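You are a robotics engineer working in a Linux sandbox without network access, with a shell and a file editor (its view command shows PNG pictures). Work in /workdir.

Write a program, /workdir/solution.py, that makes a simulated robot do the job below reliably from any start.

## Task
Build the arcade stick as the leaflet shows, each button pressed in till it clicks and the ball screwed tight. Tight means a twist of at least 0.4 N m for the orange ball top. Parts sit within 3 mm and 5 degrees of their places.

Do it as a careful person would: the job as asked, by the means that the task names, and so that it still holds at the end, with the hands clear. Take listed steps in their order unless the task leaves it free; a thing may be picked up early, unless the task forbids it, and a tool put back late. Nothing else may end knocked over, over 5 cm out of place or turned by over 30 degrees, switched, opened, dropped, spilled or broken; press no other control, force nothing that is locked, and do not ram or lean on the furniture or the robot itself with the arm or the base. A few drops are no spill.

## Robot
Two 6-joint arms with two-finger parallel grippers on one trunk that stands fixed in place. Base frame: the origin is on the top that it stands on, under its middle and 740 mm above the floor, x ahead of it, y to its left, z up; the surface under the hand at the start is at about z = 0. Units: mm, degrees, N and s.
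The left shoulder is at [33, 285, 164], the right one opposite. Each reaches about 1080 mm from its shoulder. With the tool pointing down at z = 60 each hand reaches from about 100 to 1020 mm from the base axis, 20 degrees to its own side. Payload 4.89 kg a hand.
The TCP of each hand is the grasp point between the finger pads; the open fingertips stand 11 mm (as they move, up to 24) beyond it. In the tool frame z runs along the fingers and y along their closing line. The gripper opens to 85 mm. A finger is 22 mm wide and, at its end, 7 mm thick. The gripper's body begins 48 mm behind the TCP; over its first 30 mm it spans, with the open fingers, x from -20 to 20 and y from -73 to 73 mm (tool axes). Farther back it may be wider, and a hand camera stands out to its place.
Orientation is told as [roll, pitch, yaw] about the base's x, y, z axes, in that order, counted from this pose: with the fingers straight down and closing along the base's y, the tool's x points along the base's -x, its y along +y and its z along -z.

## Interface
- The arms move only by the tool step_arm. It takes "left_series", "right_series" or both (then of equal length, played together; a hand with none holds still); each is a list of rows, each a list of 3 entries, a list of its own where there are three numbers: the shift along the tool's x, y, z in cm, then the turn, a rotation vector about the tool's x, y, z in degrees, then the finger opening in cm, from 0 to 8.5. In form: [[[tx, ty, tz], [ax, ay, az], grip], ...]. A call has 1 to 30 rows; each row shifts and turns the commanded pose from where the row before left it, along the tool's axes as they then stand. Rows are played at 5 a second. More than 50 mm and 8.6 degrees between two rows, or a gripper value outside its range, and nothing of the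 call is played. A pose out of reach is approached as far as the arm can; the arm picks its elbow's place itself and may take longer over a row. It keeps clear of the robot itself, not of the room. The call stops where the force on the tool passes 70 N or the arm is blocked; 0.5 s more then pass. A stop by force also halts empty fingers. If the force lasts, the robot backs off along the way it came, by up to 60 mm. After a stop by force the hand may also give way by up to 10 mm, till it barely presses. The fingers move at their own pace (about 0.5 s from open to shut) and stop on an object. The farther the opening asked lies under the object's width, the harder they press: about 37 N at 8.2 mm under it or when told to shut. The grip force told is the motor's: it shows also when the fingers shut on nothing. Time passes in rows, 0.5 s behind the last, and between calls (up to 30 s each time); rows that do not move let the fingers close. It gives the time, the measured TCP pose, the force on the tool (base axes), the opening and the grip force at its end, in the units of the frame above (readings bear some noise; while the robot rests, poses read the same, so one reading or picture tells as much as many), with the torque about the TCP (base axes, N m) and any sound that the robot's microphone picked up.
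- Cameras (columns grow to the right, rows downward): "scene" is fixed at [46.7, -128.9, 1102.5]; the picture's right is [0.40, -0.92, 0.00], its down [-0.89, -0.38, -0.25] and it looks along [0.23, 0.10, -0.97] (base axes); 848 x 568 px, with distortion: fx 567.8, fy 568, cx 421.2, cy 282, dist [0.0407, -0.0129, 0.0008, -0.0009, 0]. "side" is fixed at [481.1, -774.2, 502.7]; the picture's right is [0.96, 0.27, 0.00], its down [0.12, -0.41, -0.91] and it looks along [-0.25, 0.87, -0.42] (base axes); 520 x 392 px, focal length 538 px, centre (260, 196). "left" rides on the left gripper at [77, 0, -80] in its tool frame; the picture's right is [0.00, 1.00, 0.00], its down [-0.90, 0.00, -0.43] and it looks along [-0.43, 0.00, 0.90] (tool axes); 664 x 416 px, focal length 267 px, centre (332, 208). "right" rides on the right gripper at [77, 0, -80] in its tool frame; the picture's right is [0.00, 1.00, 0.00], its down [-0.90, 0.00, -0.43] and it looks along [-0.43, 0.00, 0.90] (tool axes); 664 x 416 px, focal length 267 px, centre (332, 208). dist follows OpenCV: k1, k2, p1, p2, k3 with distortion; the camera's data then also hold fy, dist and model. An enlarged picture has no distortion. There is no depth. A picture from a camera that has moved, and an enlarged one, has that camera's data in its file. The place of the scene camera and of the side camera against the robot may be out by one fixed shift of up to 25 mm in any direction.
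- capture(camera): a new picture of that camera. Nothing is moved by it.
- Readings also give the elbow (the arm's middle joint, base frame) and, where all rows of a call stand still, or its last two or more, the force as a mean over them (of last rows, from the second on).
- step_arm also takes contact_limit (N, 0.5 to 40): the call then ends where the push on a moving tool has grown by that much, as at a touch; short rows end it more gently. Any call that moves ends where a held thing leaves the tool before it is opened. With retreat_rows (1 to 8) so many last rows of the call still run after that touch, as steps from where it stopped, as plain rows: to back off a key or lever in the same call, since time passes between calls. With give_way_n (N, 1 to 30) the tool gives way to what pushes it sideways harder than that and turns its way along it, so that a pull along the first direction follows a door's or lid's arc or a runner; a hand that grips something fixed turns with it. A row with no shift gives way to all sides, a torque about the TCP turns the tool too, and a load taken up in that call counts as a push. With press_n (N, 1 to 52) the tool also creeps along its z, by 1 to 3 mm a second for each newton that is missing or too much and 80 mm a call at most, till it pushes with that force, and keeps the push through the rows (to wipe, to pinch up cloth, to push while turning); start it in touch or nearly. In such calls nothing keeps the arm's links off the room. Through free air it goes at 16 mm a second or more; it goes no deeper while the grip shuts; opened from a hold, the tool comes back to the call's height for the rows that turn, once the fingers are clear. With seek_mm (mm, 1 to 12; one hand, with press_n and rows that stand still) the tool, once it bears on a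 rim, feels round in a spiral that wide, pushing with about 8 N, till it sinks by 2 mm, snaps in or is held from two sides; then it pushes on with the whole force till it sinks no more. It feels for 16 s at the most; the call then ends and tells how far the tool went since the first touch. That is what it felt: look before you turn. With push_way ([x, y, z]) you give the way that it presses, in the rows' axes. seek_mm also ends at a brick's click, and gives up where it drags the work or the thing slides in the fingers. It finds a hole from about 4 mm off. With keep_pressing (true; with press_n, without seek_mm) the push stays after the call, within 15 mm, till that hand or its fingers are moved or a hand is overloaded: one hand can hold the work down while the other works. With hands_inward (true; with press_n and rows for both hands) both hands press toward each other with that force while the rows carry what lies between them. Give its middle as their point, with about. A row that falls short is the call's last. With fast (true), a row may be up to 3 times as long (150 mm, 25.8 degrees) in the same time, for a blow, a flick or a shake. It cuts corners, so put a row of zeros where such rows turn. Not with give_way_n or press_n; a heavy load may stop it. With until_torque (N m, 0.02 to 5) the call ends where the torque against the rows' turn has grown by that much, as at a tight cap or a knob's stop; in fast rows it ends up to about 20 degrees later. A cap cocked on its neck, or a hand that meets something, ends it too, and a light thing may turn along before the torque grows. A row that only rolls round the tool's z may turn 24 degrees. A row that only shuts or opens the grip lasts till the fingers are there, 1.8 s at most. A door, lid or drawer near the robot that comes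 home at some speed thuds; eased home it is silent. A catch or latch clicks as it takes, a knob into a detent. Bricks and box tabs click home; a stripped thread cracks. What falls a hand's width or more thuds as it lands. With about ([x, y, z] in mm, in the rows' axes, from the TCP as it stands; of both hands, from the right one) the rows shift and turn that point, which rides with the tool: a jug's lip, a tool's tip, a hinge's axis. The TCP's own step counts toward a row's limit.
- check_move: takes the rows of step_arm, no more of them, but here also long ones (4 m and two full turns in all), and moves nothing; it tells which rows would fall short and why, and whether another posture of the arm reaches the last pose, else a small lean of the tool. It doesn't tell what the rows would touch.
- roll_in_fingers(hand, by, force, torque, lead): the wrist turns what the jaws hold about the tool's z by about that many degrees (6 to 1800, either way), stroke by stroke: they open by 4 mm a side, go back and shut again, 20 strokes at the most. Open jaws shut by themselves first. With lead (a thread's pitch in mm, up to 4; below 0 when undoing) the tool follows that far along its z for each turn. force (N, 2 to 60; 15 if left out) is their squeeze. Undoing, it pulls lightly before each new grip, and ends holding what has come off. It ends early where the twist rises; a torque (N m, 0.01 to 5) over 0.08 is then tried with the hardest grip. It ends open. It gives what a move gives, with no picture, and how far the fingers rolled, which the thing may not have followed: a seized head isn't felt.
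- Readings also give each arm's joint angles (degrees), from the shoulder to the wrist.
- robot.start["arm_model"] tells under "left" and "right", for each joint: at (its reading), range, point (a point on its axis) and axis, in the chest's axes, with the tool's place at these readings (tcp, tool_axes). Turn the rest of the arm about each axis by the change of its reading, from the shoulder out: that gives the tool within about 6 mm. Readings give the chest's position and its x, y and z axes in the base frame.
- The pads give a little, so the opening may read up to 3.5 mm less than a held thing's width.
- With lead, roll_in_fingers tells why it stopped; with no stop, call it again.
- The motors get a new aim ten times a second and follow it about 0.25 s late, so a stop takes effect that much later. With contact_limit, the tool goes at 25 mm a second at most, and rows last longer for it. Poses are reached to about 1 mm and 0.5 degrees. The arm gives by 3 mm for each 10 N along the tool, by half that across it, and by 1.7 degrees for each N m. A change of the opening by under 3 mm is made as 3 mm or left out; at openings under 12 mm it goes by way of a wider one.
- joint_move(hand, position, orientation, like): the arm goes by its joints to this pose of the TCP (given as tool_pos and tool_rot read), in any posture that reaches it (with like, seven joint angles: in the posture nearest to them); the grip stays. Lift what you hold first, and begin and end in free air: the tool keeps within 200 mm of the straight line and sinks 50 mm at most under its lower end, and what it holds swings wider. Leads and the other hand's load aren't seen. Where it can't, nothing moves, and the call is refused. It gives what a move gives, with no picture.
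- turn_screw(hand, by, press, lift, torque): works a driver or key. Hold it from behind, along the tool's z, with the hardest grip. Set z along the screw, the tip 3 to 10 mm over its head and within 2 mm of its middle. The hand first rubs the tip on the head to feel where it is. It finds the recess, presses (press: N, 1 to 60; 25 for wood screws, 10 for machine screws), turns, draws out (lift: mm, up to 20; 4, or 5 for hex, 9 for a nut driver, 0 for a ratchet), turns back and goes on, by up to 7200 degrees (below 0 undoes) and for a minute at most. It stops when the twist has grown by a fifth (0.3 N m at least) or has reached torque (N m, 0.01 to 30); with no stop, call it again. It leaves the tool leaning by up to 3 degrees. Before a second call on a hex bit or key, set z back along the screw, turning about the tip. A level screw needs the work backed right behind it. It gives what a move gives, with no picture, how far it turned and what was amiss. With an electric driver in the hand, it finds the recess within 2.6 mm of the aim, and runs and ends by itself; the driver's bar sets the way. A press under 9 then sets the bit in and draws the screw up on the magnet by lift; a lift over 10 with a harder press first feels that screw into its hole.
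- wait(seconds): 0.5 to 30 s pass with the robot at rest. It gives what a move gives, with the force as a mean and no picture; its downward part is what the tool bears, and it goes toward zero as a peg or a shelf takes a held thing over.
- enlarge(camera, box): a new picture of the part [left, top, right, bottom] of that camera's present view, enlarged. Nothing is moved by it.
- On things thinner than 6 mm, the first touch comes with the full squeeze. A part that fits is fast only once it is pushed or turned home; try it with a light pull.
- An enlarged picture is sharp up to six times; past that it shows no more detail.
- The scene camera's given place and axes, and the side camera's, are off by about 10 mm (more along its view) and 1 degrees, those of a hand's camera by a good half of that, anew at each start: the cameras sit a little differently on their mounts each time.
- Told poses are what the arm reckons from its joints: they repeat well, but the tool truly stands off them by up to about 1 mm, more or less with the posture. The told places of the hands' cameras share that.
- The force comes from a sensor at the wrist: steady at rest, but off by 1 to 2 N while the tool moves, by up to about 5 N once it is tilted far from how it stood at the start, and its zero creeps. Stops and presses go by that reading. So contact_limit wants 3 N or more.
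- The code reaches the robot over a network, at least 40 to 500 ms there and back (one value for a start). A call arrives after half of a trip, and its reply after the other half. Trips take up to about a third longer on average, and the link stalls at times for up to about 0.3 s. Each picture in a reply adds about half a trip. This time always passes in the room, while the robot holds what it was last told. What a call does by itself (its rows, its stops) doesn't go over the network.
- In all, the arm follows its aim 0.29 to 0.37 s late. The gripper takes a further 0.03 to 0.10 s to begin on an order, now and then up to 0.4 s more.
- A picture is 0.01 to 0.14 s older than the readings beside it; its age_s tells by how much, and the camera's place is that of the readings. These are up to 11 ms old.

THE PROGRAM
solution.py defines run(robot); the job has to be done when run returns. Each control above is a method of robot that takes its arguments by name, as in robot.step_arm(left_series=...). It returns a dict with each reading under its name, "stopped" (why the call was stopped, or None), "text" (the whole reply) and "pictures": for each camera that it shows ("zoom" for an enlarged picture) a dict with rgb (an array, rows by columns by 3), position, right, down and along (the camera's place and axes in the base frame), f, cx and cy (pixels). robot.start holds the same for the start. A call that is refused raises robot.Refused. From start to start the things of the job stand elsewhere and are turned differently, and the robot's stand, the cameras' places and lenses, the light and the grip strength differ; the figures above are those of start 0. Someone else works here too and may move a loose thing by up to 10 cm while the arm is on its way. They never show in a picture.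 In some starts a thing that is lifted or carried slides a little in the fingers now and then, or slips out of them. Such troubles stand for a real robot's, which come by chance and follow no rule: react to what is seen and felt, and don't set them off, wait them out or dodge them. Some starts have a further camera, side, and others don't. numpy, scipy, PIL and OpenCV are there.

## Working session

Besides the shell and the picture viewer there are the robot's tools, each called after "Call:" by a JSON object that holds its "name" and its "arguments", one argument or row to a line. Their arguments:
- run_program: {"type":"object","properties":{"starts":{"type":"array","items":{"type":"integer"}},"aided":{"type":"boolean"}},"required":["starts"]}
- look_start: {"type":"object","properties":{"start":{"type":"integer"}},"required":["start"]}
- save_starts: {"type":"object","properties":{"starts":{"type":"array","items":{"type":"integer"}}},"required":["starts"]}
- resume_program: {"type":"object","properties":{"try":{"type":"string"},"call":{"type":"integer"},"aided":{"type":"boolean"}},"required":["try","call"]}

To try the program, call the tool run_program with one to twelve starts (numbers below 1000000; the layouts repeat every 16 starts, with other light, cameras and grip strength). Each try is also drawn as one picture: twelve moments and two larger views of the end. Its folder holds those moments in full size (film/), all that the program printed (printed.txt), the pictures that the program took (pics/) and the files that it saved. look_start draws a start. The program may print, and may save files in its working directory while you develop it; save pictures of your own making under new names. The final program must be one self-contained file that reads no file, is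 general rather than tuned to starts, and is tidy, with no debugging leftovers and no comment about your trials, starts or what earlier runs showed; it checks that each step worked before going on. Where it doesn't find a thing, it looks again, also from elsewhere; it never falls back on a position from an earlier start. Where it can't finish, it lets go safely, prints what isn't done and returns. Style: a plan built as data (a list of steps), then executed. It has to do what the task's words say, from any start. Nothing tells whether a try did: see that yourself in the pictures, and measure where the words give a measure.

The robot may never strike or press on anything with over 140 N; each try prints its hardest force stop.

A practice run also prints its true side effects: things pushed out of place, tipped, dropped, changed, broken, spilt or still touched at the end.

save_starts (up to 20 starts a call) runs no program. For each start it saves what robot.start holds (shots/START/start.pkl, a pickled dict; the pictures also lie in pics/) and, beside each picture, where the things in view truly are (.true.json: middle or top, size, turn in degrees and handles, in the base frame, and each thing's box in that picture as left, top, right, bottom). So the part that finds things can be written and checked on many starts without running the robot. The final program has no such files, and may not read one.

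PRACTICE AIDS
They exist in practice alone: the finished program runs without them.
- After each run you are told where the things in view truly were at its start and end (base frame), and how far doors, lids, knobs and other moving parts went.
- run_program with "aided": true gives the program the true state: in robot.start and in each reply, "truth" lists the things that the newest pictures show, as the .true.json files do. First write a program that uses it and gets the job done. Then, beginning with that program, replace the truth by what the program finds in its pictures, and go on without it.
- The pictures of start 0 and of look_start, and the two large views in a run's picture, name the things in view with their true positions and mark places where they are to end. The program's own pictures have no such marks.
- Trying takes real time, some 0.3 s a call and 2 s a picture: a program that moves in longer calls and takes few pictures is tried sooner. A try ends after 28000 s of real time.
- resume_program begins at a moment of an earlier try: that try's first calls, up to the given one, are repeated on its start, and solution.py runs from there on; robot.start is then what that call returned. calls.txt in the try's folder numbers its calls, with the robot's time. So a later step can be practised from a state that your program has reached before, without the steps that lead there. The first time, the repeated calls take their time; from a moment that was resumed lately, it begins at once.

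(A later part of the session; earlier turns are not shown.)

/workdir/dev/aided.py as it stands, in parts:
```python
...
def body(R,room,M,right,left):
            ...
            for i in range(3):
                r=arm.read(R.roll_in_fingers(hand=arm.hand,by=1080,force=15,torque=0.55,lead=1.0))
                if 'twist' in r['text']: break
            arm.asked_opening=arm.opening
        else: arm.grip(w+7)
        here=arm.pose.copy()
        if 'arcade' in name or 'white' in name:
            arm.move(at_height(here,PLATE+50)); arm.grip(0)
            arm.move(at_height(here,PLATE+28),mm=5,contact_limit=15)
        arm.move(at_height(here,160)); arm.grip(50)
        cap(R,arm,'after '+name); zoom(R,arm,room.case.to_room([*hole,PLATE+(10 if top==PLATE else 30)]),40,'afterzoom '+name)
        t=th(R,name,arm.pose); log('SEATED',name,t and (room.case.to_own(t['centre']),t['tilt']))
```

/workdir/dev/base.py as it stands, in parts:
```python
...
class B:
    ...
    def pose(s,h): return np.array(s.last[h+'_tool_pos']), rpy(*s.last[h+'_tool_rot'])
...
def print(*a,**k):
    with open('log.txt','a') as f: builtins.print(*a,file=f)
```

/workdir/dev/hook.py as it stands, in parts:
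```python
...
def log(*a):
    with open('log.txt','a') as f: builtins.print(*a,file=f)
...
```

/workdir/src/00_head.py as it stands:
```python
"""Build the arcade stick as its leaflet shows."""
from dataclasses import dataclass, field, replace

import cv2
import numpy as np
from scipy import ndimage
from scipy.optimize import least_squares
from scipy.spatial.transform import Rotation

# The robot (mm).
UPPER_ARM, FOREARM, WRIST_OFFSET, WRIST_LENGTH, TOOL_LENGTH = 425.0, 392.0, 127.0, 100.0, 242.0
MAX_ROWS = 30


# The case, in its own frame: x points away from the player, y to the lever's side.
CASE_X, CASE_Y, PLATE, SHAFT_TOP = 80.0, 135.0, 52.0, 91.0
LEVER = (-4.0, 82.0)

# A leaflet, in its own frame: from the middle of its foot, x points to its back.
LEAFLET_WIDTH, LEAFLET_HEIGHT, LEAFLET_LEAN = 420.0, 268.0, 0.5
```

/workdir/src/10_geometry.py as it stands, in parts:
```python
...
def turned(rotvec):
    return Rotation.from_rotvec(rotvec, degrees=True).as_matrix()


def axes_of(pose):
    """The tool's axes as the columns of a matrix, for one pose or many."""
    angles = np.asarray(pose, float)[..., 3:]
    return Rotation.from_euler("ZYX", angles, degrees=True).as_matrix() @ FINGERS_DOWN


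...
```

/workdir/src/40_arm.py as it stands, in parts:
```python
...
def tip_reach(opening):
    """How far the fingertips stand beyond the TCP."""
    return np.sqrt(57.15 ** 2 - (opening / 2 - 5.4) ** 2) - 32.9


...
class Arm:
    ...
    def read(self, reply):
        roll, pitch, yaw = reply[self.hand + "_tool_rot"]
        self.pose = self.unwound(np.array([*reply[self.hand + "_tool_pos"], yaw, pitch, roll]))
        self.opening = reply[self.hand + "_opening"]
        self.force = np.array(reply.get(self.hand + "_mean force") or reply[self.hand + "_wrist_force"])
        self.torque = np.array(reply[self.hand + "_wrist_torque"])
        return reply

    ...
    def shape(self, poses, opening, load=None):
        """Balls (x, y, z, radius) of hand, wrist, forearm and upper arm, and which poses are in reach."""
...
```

```bash
cd /workdir && for n in 5 7 4; do grep -E "contact_limit=15" runs/012_start$n/log.txt | sed 's/contact_limit=15//; s/the commanded pose is now the measured one//' | cut -c1-170; echo; done; grep -E "roll" runs/012_start{4,10}/log.txt | cut -d: -f2- | cut -c1-260; sed -n '/STEP white/,/STEP sleeve/p' runs/012_start6/log.txt | grep -v " pic " | cut -c1-130
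```

```text
  64 l step 5  t 75.1 [303.6, -27.4, 84.7] [0.1, 0.1, 0.3] F [-0.8, 1.6, 10.6] Tz 0.02 op 0.0 31.0
  100 r step 5  t 116.5 [260.5, -28.0, 84.2] [0.5, 0.0, 1.2] F [-1.3, -0.2, 10.7] Tz 0.05 op 0.0 30.7 heard: snap
  135 r step 5  t 148.8 [310.6, -68.3, 84.2] [0.1, -0.1, 0.1] F [-0.1, 0.0, 0.7] Tz 0.03 op 0.0 32.9 heard: snap LIMIT
  168 r step 5  t 183.3 [266.8, -69.1, 84.2] [0.3, -0.3, 2.0] F [-1.6, -0.5, 11.8] Tz 0.02 op 0.0 30.8 heard: snap
  199 l step 5  t 219.3 [311.2, -110.1, 84.6] [0.2, 0.3, -0.2] F [-0.9, 1.5, 10.0] Tz 0.02 op 0.0 31.1
  235 r step 5  t 255.2 [267.0, -108.8, 84.0] [-0.4, -0.1, 0.1] F [-4.0, -1.9, 14.0] Tz 0.03 op 0.0 30.8 heard: snap
  269 r step 5  t 286.8 [351.6, 20.8, 84.2] [0.4, -0.2, 0.0] F [0.0, 0.3, 1.3] Tz 0.01 op 0.0 33.1 heard: snap LIMIT

  53 r step 5  t 62.4 [303.4, -26.1, 84.1] [0.0, -0.1, 0.2] F [-1.0, -1.8, 11.0] Tz -0.01 op 0.0 25.7
  87 r step 5  t 97.1 [259.8, -26.3, 83.3] [-0.1, 0.1, 0.2] F [0.5, -0.4, 1.0] Tz 0.02 op 0.0 26.0 heard: snap LIMIT
  119 r step 5  t 128.1 [311.3, -67.6, 84.2] [0.0, -0.1, 0.1] F [-1.1, -1.1, 10.3] Tz 0.0 op 0.0 25.5
  153 r step 5  t 160.6 [268.0, -68.3, 83.3] [-0.3, -0.3, -0.3] F [0.6, -0.2, 1.6] Tz 0.01 op 0.0 24.3 heard: snap LIMIT
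  202 r step 5  t 216.6 [309.4, -109.2, 83.4] [-0.2, -0.7, 0.4] F [-1.9, 1.4, 9.8] Tz 0.05 op 0.0 25.9 heard: snap
  284 r step 5  t 276.1 [352.5, 20.9, 83.4] [0.2, 0.2, -0.4] F [-0.8, -1.8, 8.6] Tz 0.0 op 0.0 25.8 heard: snap

  68 r step 5  t 75.1 [301.7, -27.8, 84.1] [0.6, -0.2, 2.3] F [-2.3, -1.4, 11.8] Tz 0.01 op 0.0 26.0 heard: snap
  102 r step 5  t 106.8 [260.1, -27.0, 84.0] [-0.3, -0.3, 0.0] F [-2.7, -2.2, 10.7] Tz 0.03 op 0.0 26.1 heard: snap
  134 r step 5  t 134.6 [311.5, -68.3, 84.0] [-0.1, -0.1, -0.1] F [-0.7, -0.1, 1.1] Tz 0.02 op 0.0 26.4 heard: snap LIMIT
  168 r step 5  t 166.2 [268.3, -68.4, 84.3] [0.0, -0.1, 0.1] F [-2.8, -3.1, 11.8] Tz 0.01 op 0.0 25.8 heard: snap
  201 r step 5  t 196.2 [311.1, -109.0, 84.0] [0.2, 0.1, 0.0] F [0.4, -0.2, 1.7] Tz 0.0 op 0.0 26.3 heard: snap LIMIT
  234 r step 5  t 225.7 [267.7, -108.4, 84.2] [0.0, 0.1, 0.4] F [0.4, -0.6, 0.5] Tz 0.0 op 0.0 25.5 heard: snap LIMIT
  269 r step 5  t 265.6 [352.2, 20.6, 84.1] [-0.1, 0.2, -0.1] F [-0.5, 0.0, 0.5] Tz 0.01 op 0.0 26.2 heard: snap LIMIT

  365 r roll  by=1080 force=15 torque=0.55 lead=1.0 t 426.5 [295.2, 66.8, 112.5] [-0.3, -0.1, -100.0] F [0.4, -0.5, 0.3] Tz -0.01 op 50.4 0.1 fingers rolled: 1000.0 strokes: 7
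  366 r roll  by=1080 force=15 torque=0.55 lead=1.0 t 476.9 [294.7, 67.1, 112.2] [0.1, 0.4, 19.2] F [-0.6, -1.6, -0.7] Tz -0.01 op 50.0 0.1 fingers rolled: 456.0 strokes: 5 stopped: the twist at the wrist rose to the torque asked for
  356 r roll  by=1080 force=15 torque=0.55 lead=1.0 t 500.0 [292.7, 67.5, 112.1] [0.4, 0.4, -100.8] F [-0.1, 0.0, 0.1] Tz -0.02 op 50.0 0.0 fingers rolled: 1000.0 strokes: 7
  357 r roll  by=1080 force=15 torque=0.55 lead=1.0 t 549.0 [291.6, 67.3, 111.1] [-0.3, -0.6, 21.1] F [-0.3, -0.9, 0.1] Tz -0.02 op 48.6 0.1 fingers rolled: 459.0 strokes: 5 stopped: the twist at the wrist rose to the torque asked for
STEP white
  241 r step 1 t 259.1 [217.5, -109.5, 159.8] [-0.3, 0.0, 0.2] F [0.2, -0.2, -0.4] Tz -0.01 op 41.6 0.0
gap 24.953996571012418 right [  75.  -140.    35.7    0.     0.     0. ]
  246 r step 5 t 261.8 [129.1, -138.8, 142.7] [0.1, 15.0, -0.1] F [-0.4, 0.7, 1.0] Tz 0.03 op 41.6 0.0
  250 r step 4 t 264.2 [75.7, -140.0, 149.2] [0.0, -0.1, -0.1] F [0.1, -0.8, -0.5] Tz 0.01 op 41.6 0.1
  251 r step 3 t 265.7 [73.8, -140.4, 69.0] [-0.1, 0.0, -0.1] F [-0.4, -0.6, -0.3] Tz 0.02 op 41.6 0.0
  253 r step 4 contact_limit=8 t 268.1 [75.6, -140.0, 36.1] [0.0, 0.0, -0.1] F [-0.5, -0.7, 0.2] Tz 0.02 op 41.6 0.2
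  254 r step 1 t 269.4 [75.6, -139.9, 36.2] [0.0, 0.0, 0.4] F [-0.3, -0.7, 0.2] Tz 0.02 op 26.9 18.8
  255 r step 4 t 271.0 [74.6, -139.4, 149.7] [0.1, -0.1, -0.1] F [0.0, -0.3, -0.9] Tz 0.0 op 26.9 18.0
INHAND white (array([ 0.6, -0.6,  1. ]), 0) 26.9
  258 r step 10 t 274.4 [302.9, 20.5, 149.5] [0.1, -0.1, -0.1] F [-0.6, -0.7, -0.8] Tz 0.01 op 26.9 18.3
  259 r step 2 t 275.7 [301.3, 20.8, 101.6] [-0.1, 0.1, -0.1] F [-0.5, -0.8, -0.4] Tz 0.02 op 26.9 18.2
INHAND white (array([0.3, 0.2, 5.9]), 1) 26.9
  262 r step 1 t 277.3 [301.6, 21.4, 90.8] [-0.1, 0.1, -0.1] F [-0.8, -0.9, -0.5] Tz 0.01 op 26.9 18.1
  263 r step 1 t 278.3 [302.6, 21.2, 90.6] [-0.1, 0.1, -0.1] F [-0.2, -0.2, -0.3] Tz 0.01 op 26.9 18.2
  264 r step 1 t 279.4 [302.2, 20.3, 90.3] [0.2, 0.0, 0.3] F [-0.7, -0.2, 0.0] Tz 0.01 op 26.9 18.2
  265 r step 3 contact_limit=4 t 280.9 [301.5, 20.9, 80.4] [0.2, 0.0, 0.3] F [0.6, -0.5, -0.3] Tz 0.02 op 26.9 17.6
INHAND white (array([0.5, 0. , 5.7]), 1) 26.9
  267 r step 1 t 282.9 [301.5, 20.8, 80.4] [0.2, 0.0, -0.2] F [0.0, -0.2, -0.1] Tz 0.01 op 33.6 0.1
  268 r step 1 t 283.9 [301.5, 20.7, 102.0] [0.3, 0.0, -0.2] F [0.2, -0.5, -0.4] Tz 0.01 op 33.6 0.1
  269 r step 1 t 285.2 [301.6, 20.7, 101.9] [0.2, 0.0, -0.2] F [0.1, -0.4, -0.6] Tz 0.0 op 0.0 29.7
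  270 r step 5 contact_limit=15 t 287.0 [301.6, 21.2, 84.3] [0.2, 0.0, -0.2] F [-3.7, -2.9, 10.9] Tz 0.03 op 0.0 26.6 heard: snap
  271 r step 3 t 288.5 [301.9, 21.1, 155.5] [0.0, -0.1, -0.2] F [-0.2, -0.6, -1.3] Tz -0.01 op 0.0 29.6
  272 r step 1 t 289.9 [301.9, 21.2, 155.3] [-0.1, 0.0, -0.2] F [0.0, -0.3, -1.2] Tz -0.01 op 50.0 0.0
SEATED white (array([52., 36., 45.]), 0)
STEP sleeve
```

```bash
cd /workdir && cat > dev/data.py <<'EOF'
import pickle,glob,cv2,numpy as np,os
def load(f):
    d=pickle.load(open(f,'rb')); d['P']['rgb']=cv2.imdecode(d['P']['rgb'],1); d['f']=f; return d
_idx={}
def index(run):
    if run not in _idx:
        _idx[run]=[(f"{run}/p{int(l.split()[0]):04d}.pkl",' '.join(l.split()[3:])) for l in open(run+'/log.txt') if ' pic ' in l[:12]]
    return _idx[run]
def runs(pat='01[12]*'): return sorted(glob.glob('/workdir/runs/'+pat))
def pics(run,tag): return [load(f) for f,t in index(run) if t.startswith(tag)]
def mont(ims,cols,w=None,path='/tmp/a.png'):
    if w: ims=[cv2.resize(i,(w,int(round(w*i.shape[0]/i.shape[1]))),interpolation=cv2.INTER_AREA) for i in ims]
    ims=[i if i.ndim==3 else np.dstack([i]*3) for i in ims]
    H=max(i.shape[0] for i in ims); W=max(i.shape[1] for i in ims); rows=-(-len(ims)//cols)
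    o=np.zeros((rows*H,cols*W,3),np.uint8)
    for k,i in enumerate(ims): o[k//cols*H:k//cols*H+i.shape[0],k%cols*W:k%cols*W+i.shape[1]]=i
    cv2.imwrite(path,o[...,::-1])
EOF
python3 -c "
import sys; sys.path.insert(0,'dev')
from data import *
R=runs()
mont([d['P']['rgb'] for r in (R[0],R[4]) for d in pics(r,'survey')]+[d['P']['rgb'] for d in pics(R[4],'calib')[:3]],3,540)
"
```

```text
(no output)
```

View /tmp/a.png

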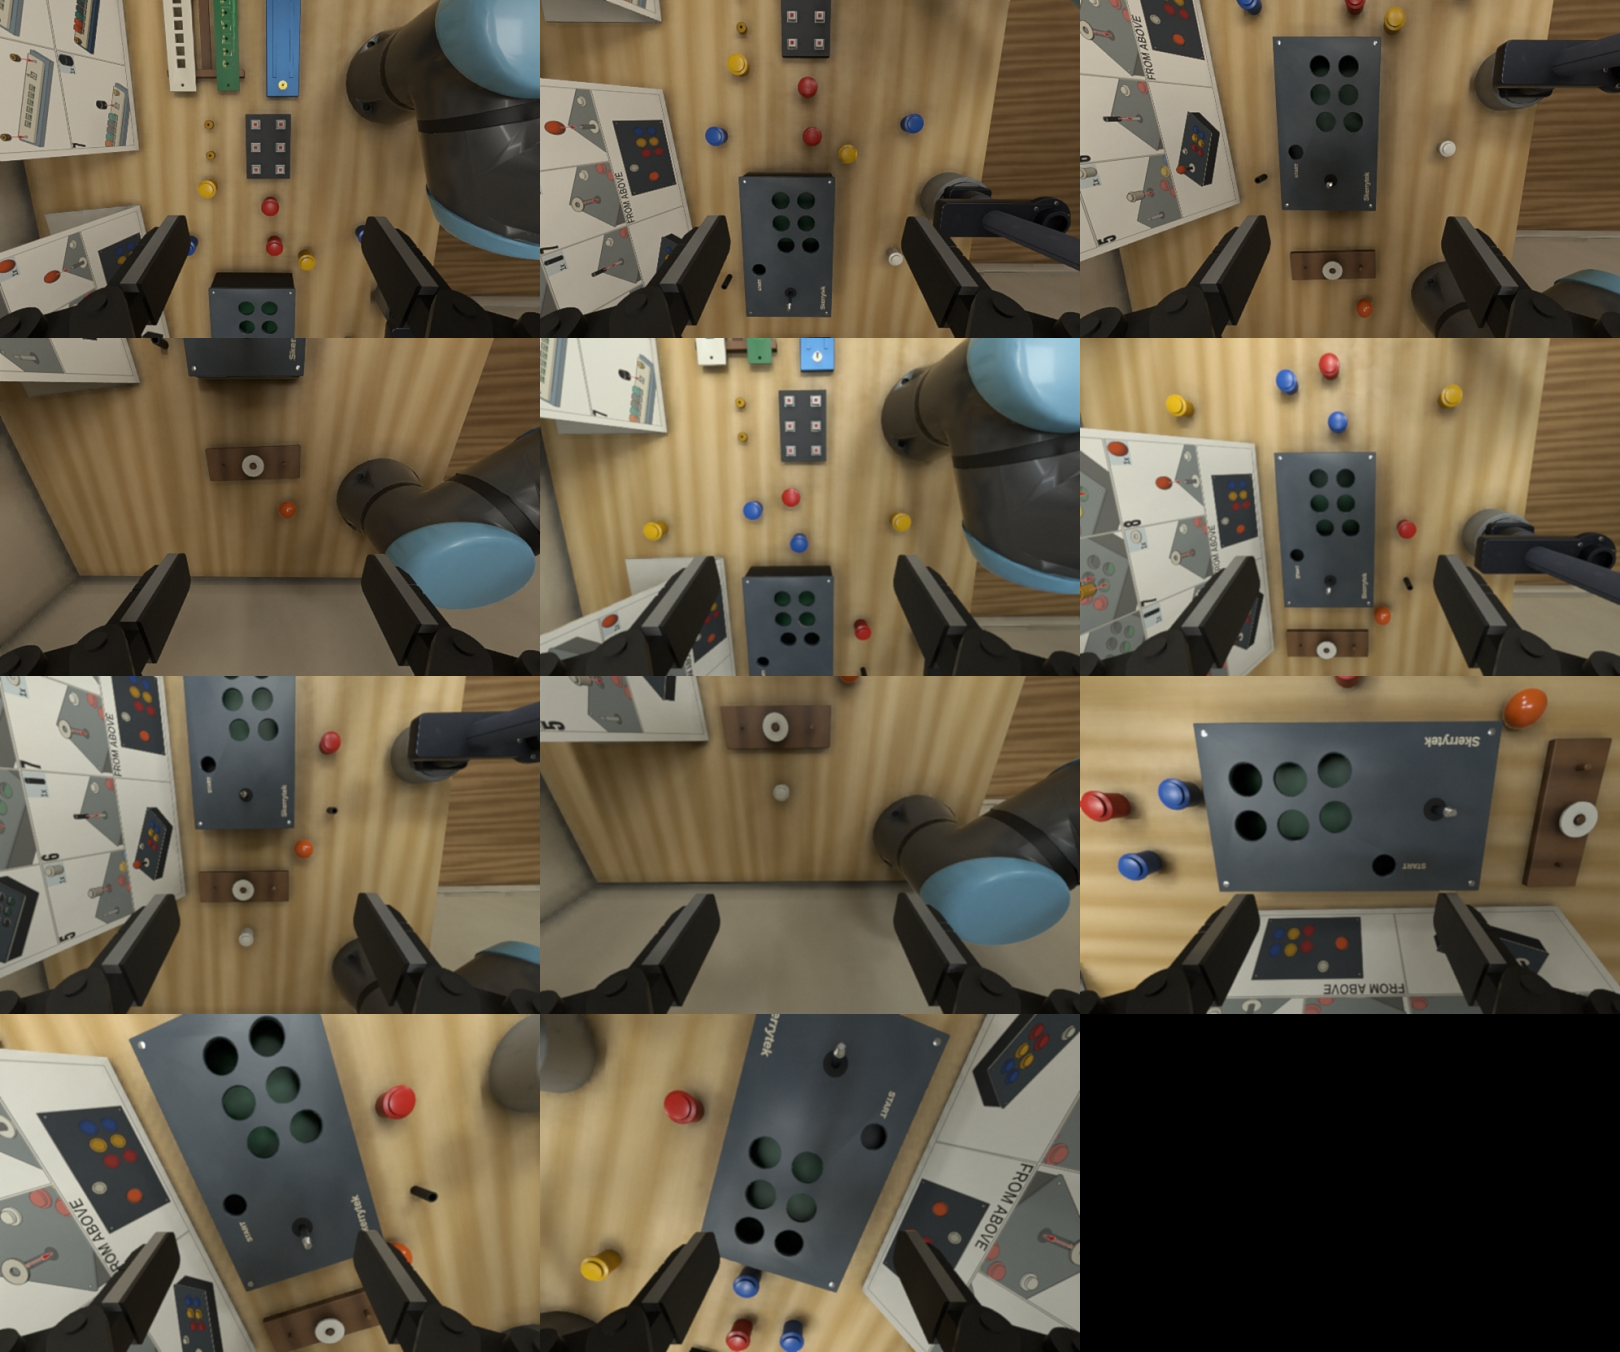

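```bash
cd /workdir
python3 -c "
import sys; sys.path.insert(0,'dev')
from data import *
R=runs()
r=R[2]
mont([pics(r,t+' '+n)[0]['P']['rgb'] for n in ('yellow','white','sleeve','washer','ball') for t in ('lookzoom','pregrasp','hover','hoverzoom')],4,400)
"
```

```text
(no output)
```

View /tmp/a.png

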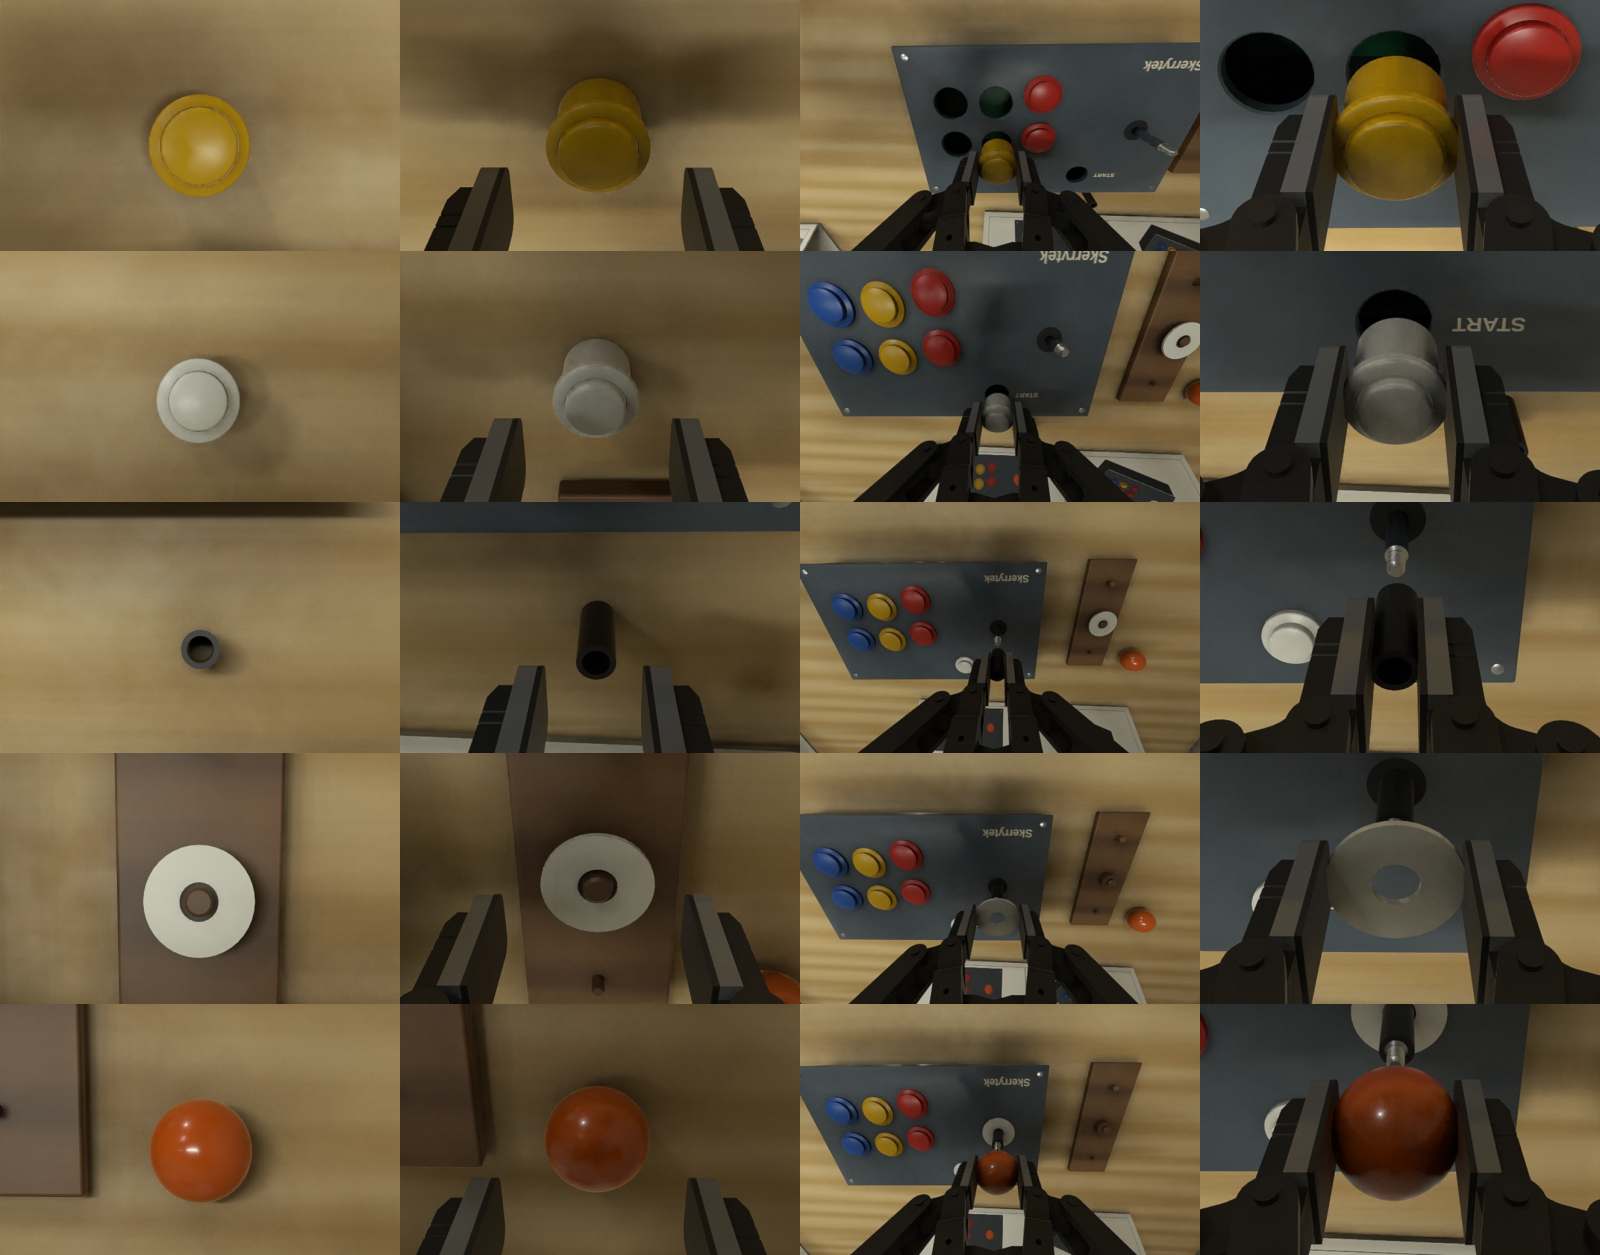

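```bash
cd /workdir && cat > /tmp/col.py <<'EOF'
import sys; sys.path.insert(0,'/workdir/dev')
from data import *
np.set_printoptions(precision=2,suppress=True,linewidth=200)
R=runs()
d=pics(R[0],'lookzoom')[0]; e=pics(R[0],'look ')[0]
print({k:(v if k!='rgb' else v.shape) for k,v in d['P'].items()}); print({k:(v if k!='rgb' else v.shape) for k,v in e['P'].items()}); print(d['kw'])
def proj(P,X):
    q=np.array(X)-P['position']; z=q@P['along']; return P['cx']+P['f']*(q@P['right'])/z,P['cy']+P['f']*(q@P['down'])/z
from collections import defaultdict
S=defaultdict(list)
for r in R:
    for d in pics(r,'lookzoom')+pics(r,'pregrasp'):
        P=d['P']; n=d['tag'].split()[1]
        L=np.log(cv2.GaussianBlur(P['rgb'].astype(np.float32),(0,0),1.5)+6)
        F=np.dstack([L[...,0]-L[...,1],L[...,2]-L[...,1],L.max(axis=2)])
        ts=[t for t in d['truth'] if n in t['name']]
        if not ts: continue
        uv=min((proj(P,t['centre']) for t in ts),key=lambda uv:abs(uv[0]-332)+abs(uv[1]-208))
        if abs(uv[0]-332)+abs(uv[1]-208)>60: continue
        yy,xx=np.mgrid[:416,:664]; rr=np.hypot(xx-uv[0],yy-uv[1])
        wood=np.median(F[(rr>200)&(yy<300)],axis=0)
        m=(rr<25) if n!='washer' else (rr>55)&(rr<65)
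        if n=='sleeve': m=(rr<22)
        S['wood'].append(wood); S[n+d['tag'][:2]].append(np.median(F[m],axis=0)-wood)
for k,v in sorted(S.items()): print(k,len(v),*np.percentile(v,[2,50,98],axis=0).T)
EOF
python3 /tmp/col.py
```

```text
{'position': array([ 256.8, -113.9,  239.8]), 'right': array([0.87, 0.5 , 0.  ]), 'down': array([ 0.49, -0.85,  0.19]), 'along': array([ 0.1 , -0.16, -0.98]), 'f': 1142.9, 'cx': 334.1, 'cy': 422.2, 'age_s': 0.026, 'rgb': (416, 664, 3)}
{'position': array([ 256.9, -114. ,  239.9]), 'right': array([0.87, 0.5 , 0.  ]), 'down': array([ 0.49, -0.85,  0.19]), 'along': array([ 0.09, -0.16, -0.98]), 'f': 266.8, 'cx': 332.0, 'cy': 208.0, 'age_s': 0.033, 'rgb': (416, 664, 3)}
{'camera': 'right', 'box': [254, 110, 409, 206]}
balllo 11 [0.53 0.63 0.66] [-0.8  -0.68 -0.22] [-0.05  0.08  0.19]
ballpr 11 [0.55 0.61 0.66] [-0.85 -0.52 -0.36] [-0.31 -0.11  0.14]
bluelo 20 [-0.59 -0.43 -0.3 ] [0.6  0.74 0.85] [-0.3  -0.11  0.05]
bluepr 23 [-0.82 -0.64 -0.43] [0.73 0.89 0.95] [-0.91 -0.42 -0.21]
redlo 24 [0.3  0.63 1.03] [0.13 0.24 0.29] [-0.14  0.01  0.2 ]
redpr 22 [0.66 1.13 1.23] [-0.02  0.06  0.29] [-0.45 -0.28  0.04]
sleevelo 11 [-0.07 -0.05  0.02] [-0.02  0.13  0.21] [-1.26 -0.88 -0.1 ]
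sleevepr 12 [-0.12 -0.02  0.02] [-0.02  0.06  0.24] [-2.31 -1.36 -1.14]
washerlo 12 [-0.15 -0.14 -0.13] [0.23 0.24 0.26] [0.16 0.24 0.35]
washerpr 12 [-0.15 -0.14 -0.14] [0.23 0.24 0.26] [0.05 0.11 0.3 ]
whitelo 12 [-0.15 -0.14 -0.13] [0.23 0.25 0.26] [0.09 0.18 0.27]
whitepr 12 [-0.16 -0.14 -0.1 ] [0.19 0.24 0.29] [-0.29 -0.03  0.14]
wood 229 [0.13 0.2  0.27] [-0.45 -0.36 -0.25] [4.43 4.98 5.29]
yellowlo 23 [-0.02  0.07  0.08] [-1.07 -0.66 -0.17] [0.07 0.15 0.33]
yellowpr 24 [0.06 0.1  0.12] [-1.65 -1.44 -0.43] [-0.34 -0.05  0.25]
```

```bash
cd /workdir && cat > src/20_view.py <<'EOF'
# ---------------------------------------------------------------- pictures

class Camera:
    """What is learnt about one hand's camera: how it sits on its mount, and how it shows the table's wood."""

    def __init__(self):
        self.mount = np.zeros(6)
        self.calibrated = False
        self.wood = None


class View:
    """One picture of a hand's camera, with the hand's pose at the time."""

    def __init__(self, picture, camera, pose, opening):
        self.camera, self.pose, self.opening = camera, pose, opening
        self.focal, self.centre = picture["f"], np.array([picture["cx"], picture["cy"]]) - 0.5
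        self.told_place = np.array(picture["position"], float)
        self.told_axes = np.column_stack([picture["right"], picture["down"], picture["along"]])
        self.rgb = np.asarray(picture["rgb"], np.float32)
        self.free = self.beside_fingers()
        red, green, blue = cv2.split(np.log(cv2.GaussianBlur(self.rgb, (0, 0), 0.9) + 6))
        self.tones = np.dstack([red - green, blue - green, np.maximum(np.maximum(red, green), blue)])
        if camera.wood is None:
            warm = self.free & (np.abs(self.tones - (0.2, -0.38, 5.0)) < (0.14, 0.19, 0.7)).all(axis=2)
            camera.wood = np.median(self.tones[warm], axis=0) if warm.any() else np.array([0.2, -0.36, 5.0])
        self.tones -= camera.wood.astype(np.float32)
        wood = self.free & (np.hypot(self.tones[..., 0], self.tones[..., 1]) < 0.1)
        if wood.mean() > 0.03:
            self.tones[..., 2] -= np.median(self.tones[..., 2][wood])

    def stance(self, mount=None):
        """The camera's place, and its axes as columns."""
        mount = self.camera.mount if mount is None else mount
        return self.told_place + self.told_axes @ mount[:3], self.told_axes @ turned(mount[3:])

    def project(self, points, mount=None):
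        place, axes = self.stance(mount)
        own = (np.asarray(points, float) - place) @ axes
        return self.centre + self.focal * own[..., :2] / np.maximum(own[..., 2:], 1.0)

    def scale(self, points):
        """Pixels to the millimetre at these points."""
        place, axes = self.stance()
        return self.focal / np.maximum((np.asarray(points, float) - place) @ axes[:, 2], 1.0)

    def onto(self, pixels, z):
        """Where the rays through the pixels meet the level z."""
        place, axes = self.stance()
        flat = (np.asarray(pixels, float) - self.centre) / self.focal
        rays = flat @ axes[:, :2].T + axes[:, 2]
        return place + rays * (z - place[2]) / np.minimum(rays[..., 2:], -0.05)

    def beside_fingers(self):
        """Which pixels the hand's own fingers leave free."""
        free = np.ones(self.rgb.shape[:2], np.uint8)
        tip, pad = tip_reach(self.opening), self.opening / 2
        slack = 1.0 if self.camera.calibrated else 6.0
        pieces = ([(12, pad, pad + 8.5, tip), (12, pad, pad + 9, tip - 50)],
                  [(9, pad + 4, pad + 12, tip - 10), (9, pad + 4, pad + 19, tip - 42)],
                  [(20, pad + 2, pad + 30, tip - 42), (20, pad / 2, pad / 2 + 60, -58)])
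        for side, piece in product((1, -1), pieces):
            corners = [(i * (x + slack), side * y, z + slack) for x, inner, outer, z in piece
                       for i in (1, -1) for y in (inner - slack, outer + slack)]
            pixels = self.project(self.pose[:3] + np.array(corners) @ axes_of(self.pose).T)
            cv2.fillConvexPoly(free, cv2.convexHull(np.round(pixels).astype(np.int32)), 0)
        return free > 0

    @staticmethod
    def sample(image, pixels):
        at = np.asarray(pixels, np.float32)
        grid = at.reshape(at.shape[0], -1, 2)
        values = cv2.remap(np.asarray(image, np.float32), grid, None, cv2.INTER_LINEAR)
        return values.reshape(at.shape[:-1] + image.shape[2:])

    def shows(self, pixels):
        return self.sample(self.free, pixels) > 0.99

    def mask(self, colour):
        """The pixels of a colour."""
        return self.free & COLOURS[colour](*np.moveaxis(self.tones, 2, 0))

    def edges(self, pixels, normals, reach, weights):
        """How far along each normal, within reach pixels, the clearest edge lies, and how clear it is."""
        step = max(0.5, reach / 24)
        offsets = np.arange(-np.ceil(reach / step) - 2, np.ceil(reach / step) + 3) * step
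        line = pixels[:, None] + offsets[:, None] * normals[:, None]
        tones = self.sample(self.tones, line) * weights
        seen = ndimage.minimum_filter1d(self.shows(line), 5, axis=1)[:, 2:-2]
        slope = np.linalg.norm(tones[:, 4:] + tones[:, 3:-1] - tones[:, 1:-3] - tones[:, :-4], axis=2) / 2 * seen
        best = np.clip((slope * np.exp(-0.5 * (offsets[2:-2] / reach) ** 2)).argmax(axis=1), 1, slope.shape[1] - 2)
        before, peak, after = (slope[np.arange(len(best)), best + i] for i in (-1, 0, 1))
        fine = np.clip(0.5 * (after - before) / np.maximum(2 * peak - before - after, 1e-6), -0.5, 0.5)
        return offsets[best + 2] + fine * step, peak


# Colours as tests on redness, blueness and brightness, all as logarithms against the table's wood.
COLOURS = {
    "wood": lambda red, blue, bright: (np.abs(red - 0.015) < 0.075) & (np.abs(blue + 0.02) < 0.13) & (bright > -1.2),
    "plate": lambda red, blue, bright: (red < -0.17) & (blue > 0.36) & (blue < 0.68) & (bright > -1.7) & (bright < 0),
    "red": lambda red, blue, bright: (red > 0.38) & (blue > -0.13),
    "orange": lambda red, blue, bright: (red > 0.3) & (blue < -0.15),
    "yellow": lambda red, blue, bright: (red < 0.25) & (blue < -0.28),
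    "blue": lambda red, blue, bright: (red < -0.33) & (blue > 0.64),
    "white": lambda red, blue, bright: (np.abs(red + 0.15) < 0.08) & (np.abs(blue - 0.25) < 0.11) & (bright > -0.75),
    "black": lambda red, blue, bright: bright < -0.9,
}


def fit_edges(views, contour, place, start, loose, weights, reaches):
    """Fit a model to the edges in the views.

    contour(values, view) gives the model's points that show as an edge, with their normals in the picture;
    place(values, view, points) gives their pixels and the pixels to the millimetre. The values are held to
    their start within about loose. Gives the values, and the share of the contour that lies on an edge.
    """
    values = start = np.asarray(start, float)
    for reach in reaches:
        marks = []
        for view in views:
            points, normals = contour(values, view)
            pixels, scale = place(values, view, points)
            seen = view.shows(pixels)
            if seen.sum() >= 8:
                offsets, clear = view.edges(pixels[seen], normals[seen], max(reach * scale, 2.5), weights)
                marks.append((view, points[seen], normals[seen], pixels[seen] + offsets[:, None] * normals[seen],
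                              max(scale, 2.0), clear > 0.03))
        if not marks:
            return start, 0.0

        def apart(trial):
            return np.concatenate([((place(trial, view, points)[0] - edge) * normals).sum(axis=1) / scale
                                   for view, points, normals, edge, scale, _ in marks])

        clear = np.concatenate([mark[-1] for mark in marks])
        for _ in range(3):
            now = apart(values)
            slopes = np.column_stack([apart(values + nudge) - now for nudge in 0.02 * np.eye(len(start))]) / 0.02
            trust = clear / (1 + (now / (0.25 * reach)) ** 2) / (0.5 * reach) ** 2
            values = values - np.linalg.solve(slopes.T @ (trust[:, None] * slopes) + np.diag(np.power(loose, -2.0)),
                                              slopes.T @ (trust * now) + (values - start) / np.square(loose))
    return values, float(np.mean(clear & (np.abs(apart(values)) < 0.45)))


EOF
python3 - <<'EOF'
s=open('/workdir/src/00_head.py').read()
s=s.replace("from dataclasses import dataclass, field, replace\n","from dataclasses import dataclass, field, replace\nfrom itertools import product\n").replace("from scipy.optimize import least_squares\n","")
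open('/workdir/src/00_head.py','w').write(s)
EOF
cat > dev/off.py <<'EOF'
# offline access to the sources + recorded pictures
import sys,glob; sys.path.insert(0,'/workdir/dev')
from data import *
exec(''.join(open(f).read() for f in sorted(glob.glob('/workdir/src/[0-5]*.py'))))
np.set_printoptions(precision=2,suppress=True,linewidth=200)
class Run:
    def __init__(s,path): s.path=path; s.name=path.split('_start')[1]; s.cams={'left':Camera(),'right':Camera()}
    def view(s,d):
        v=View(d['P'],s.cams[d['hand']],np.array([*d['pos'],*d['rot'][::-1]]),d['opening']); v.d=d; v.truth=d['truth'] or []; return v
    def views(s,tag): return [s.view(d) for d in pics(s.path,tag)]
def truth(v,name): return [t for t in v.truth if name in t['name']]
PAL={'wood':(120,90,40),'plate':(0,200,200),'black':(60,0,90),'red':(255,0,0),'orange':(255,130,0),'yellow':(255,255,0),'blue':(0,0,255),'white':(255,255,255)}
def classes(v):
    o=np.full(v.rgb.shape,100,np.uint8)
    for c in ('black','wood','plate','red','orange','yellow','blue','white'): o[v.mask(c)]=PAL[c]
    o[~v.free]=(v.rgb[~v.free]*[0.5,1,0.5]+[0,30,0]).clip(0,255)
    return o
EOF
python3 - <<'EOF'
exec(open('/workdir/dev/off.py').read())
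R=[Run(r) for r in runs()]
ims=[]
for r in (R[0],R[4],R[8]):
    V=r.views('survey'); print(r.name,r.cams['right'].wood); ims+=[classes(v) for v in V]
mont(ims,3,540)
EOF
```

```text
0 [ 0.18 -0.36  4.95]
10 [ 0.14 -0.34  5.13]
6 [ 0.22 -0.4   4.95]
```

View /tmp/a.png

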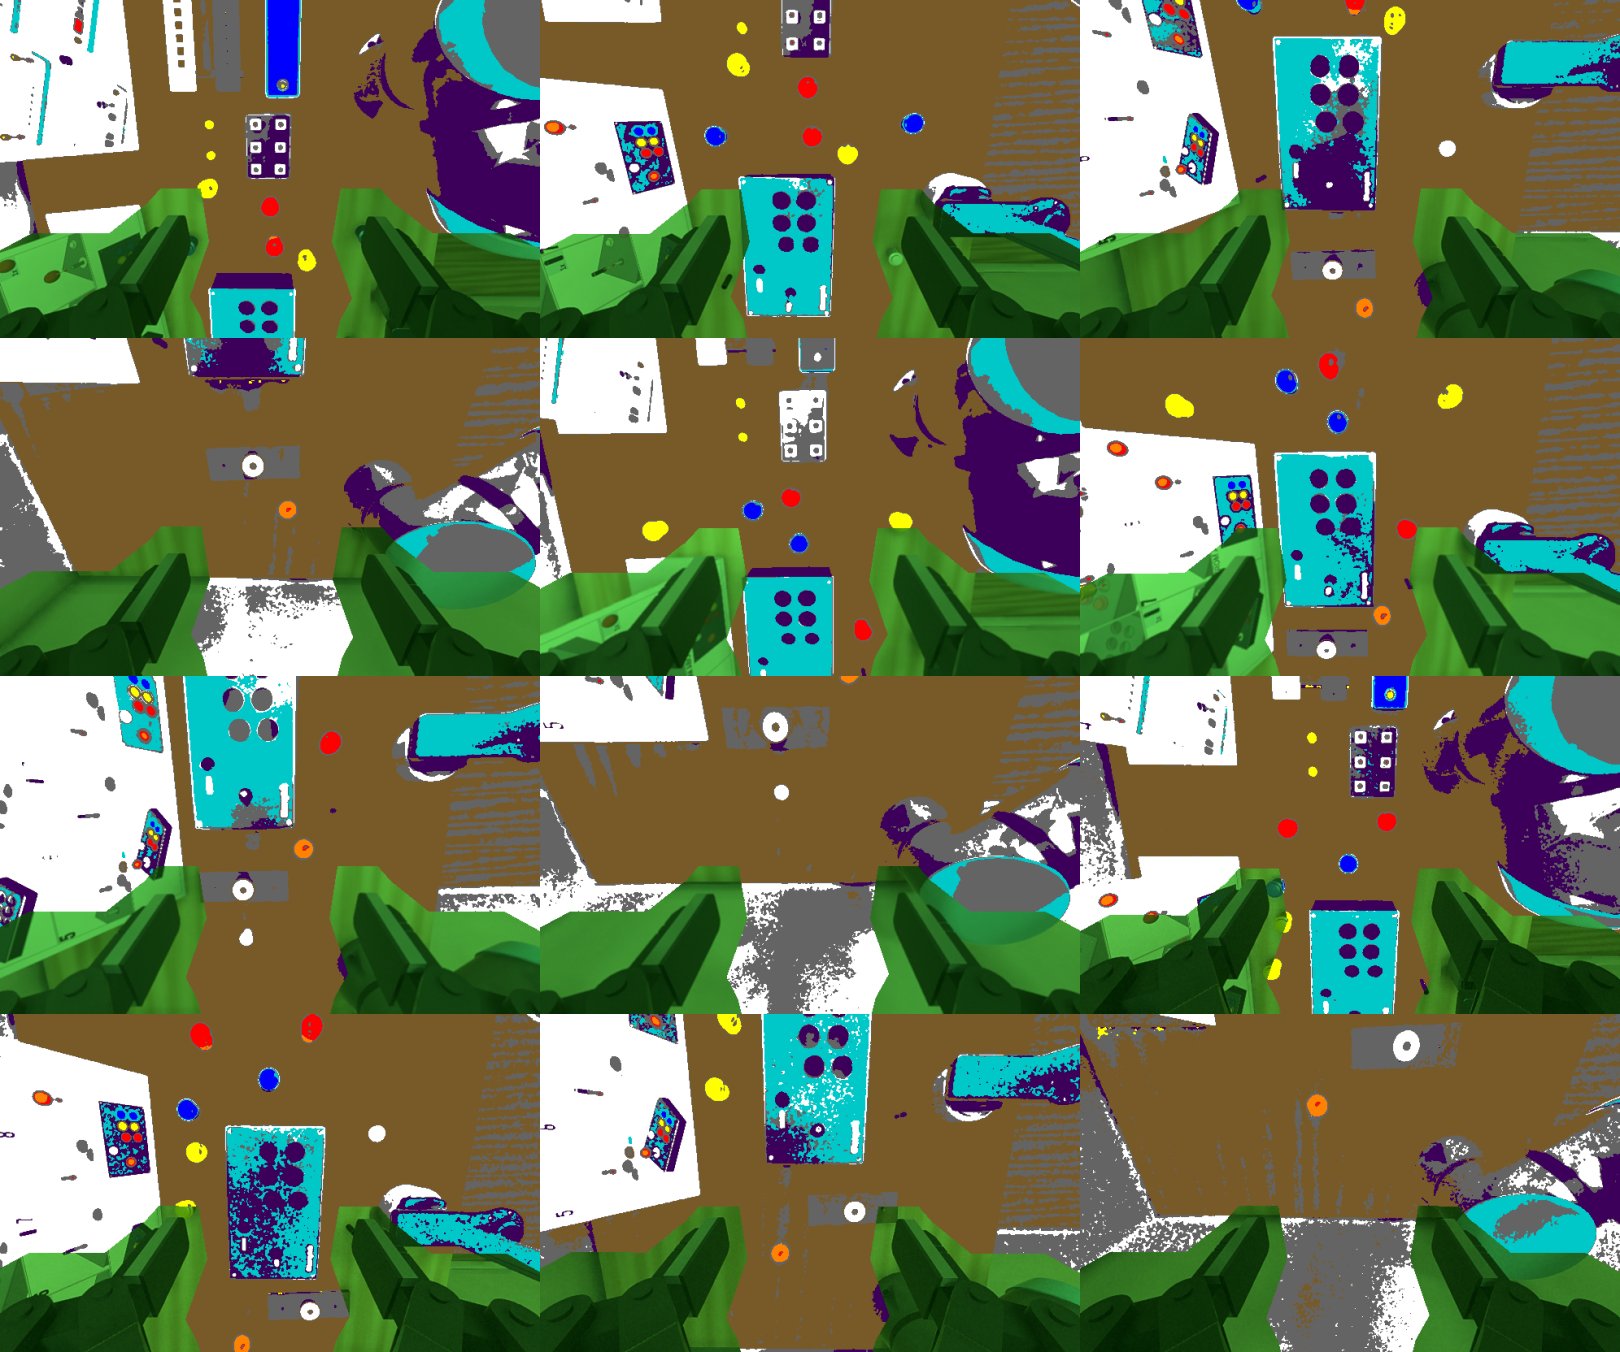

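```bash
cd /workdir && python3 - <<'EOF'
s=open('src/20_view.py').read()
s=s.replace("""                  [(9, pad + 4, pad + 12, tip - 10), (9, pad + 4, pad + 19, tip - 42)],
                  [(20, pad + 2, pad + 30, tip - 42), (20, pad / 2, pad / 2 + 60, -58)])""","""                  [(8, pad + 4, pad + 12, tip - 12), (8, pad + 4, pad + 19, tip - 45)],
                  [(14, pad + 4, pad + 24, tip - 45), (19, pad / 2, pad / 2 + 50, -58)])""").replace("else 6.0","else 4.0")
s=s.replace("""(red < -0.17) & (blue > 0.36) & (blue < 0.68) & (bright > -1.7) & (bright < 0),""","""(red < -0.16) & (blue > 0.2) & (blue < 0.68) & (bright < -0.25),""")
open('src/20_view.py','w').write(s)
EOF
python3 - <<'EOF'
exec(open('/workdir/dev/off.py').read())
R=[Run(r) for r in runs()]
ims=[]
for r in (R[0],R[5]):
    r.views('survey'); r.cams['right'].calibrated=True
    d=pics(r.path,'afterzoom red')[0]; ims.append(d['P']['rgb'])
    d=pics(r.path,'hoverzoom red')[0]; ims.append((255*(d['P']['rgb']/255)**0.6).astype(np.uint8))
    d=pics(r.path,'calib')[0]; ims.append(cv2.resize(d['P']['rgb'][40:248,230:562],None,fx=2,fy=2,interpolation=cv2.INTER_CUBIC))
print(d['P']['along'].tolist())
mont(ims,3,540)
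EOF
```

```text
[0.2342, 0.0008, -0.9722]
```

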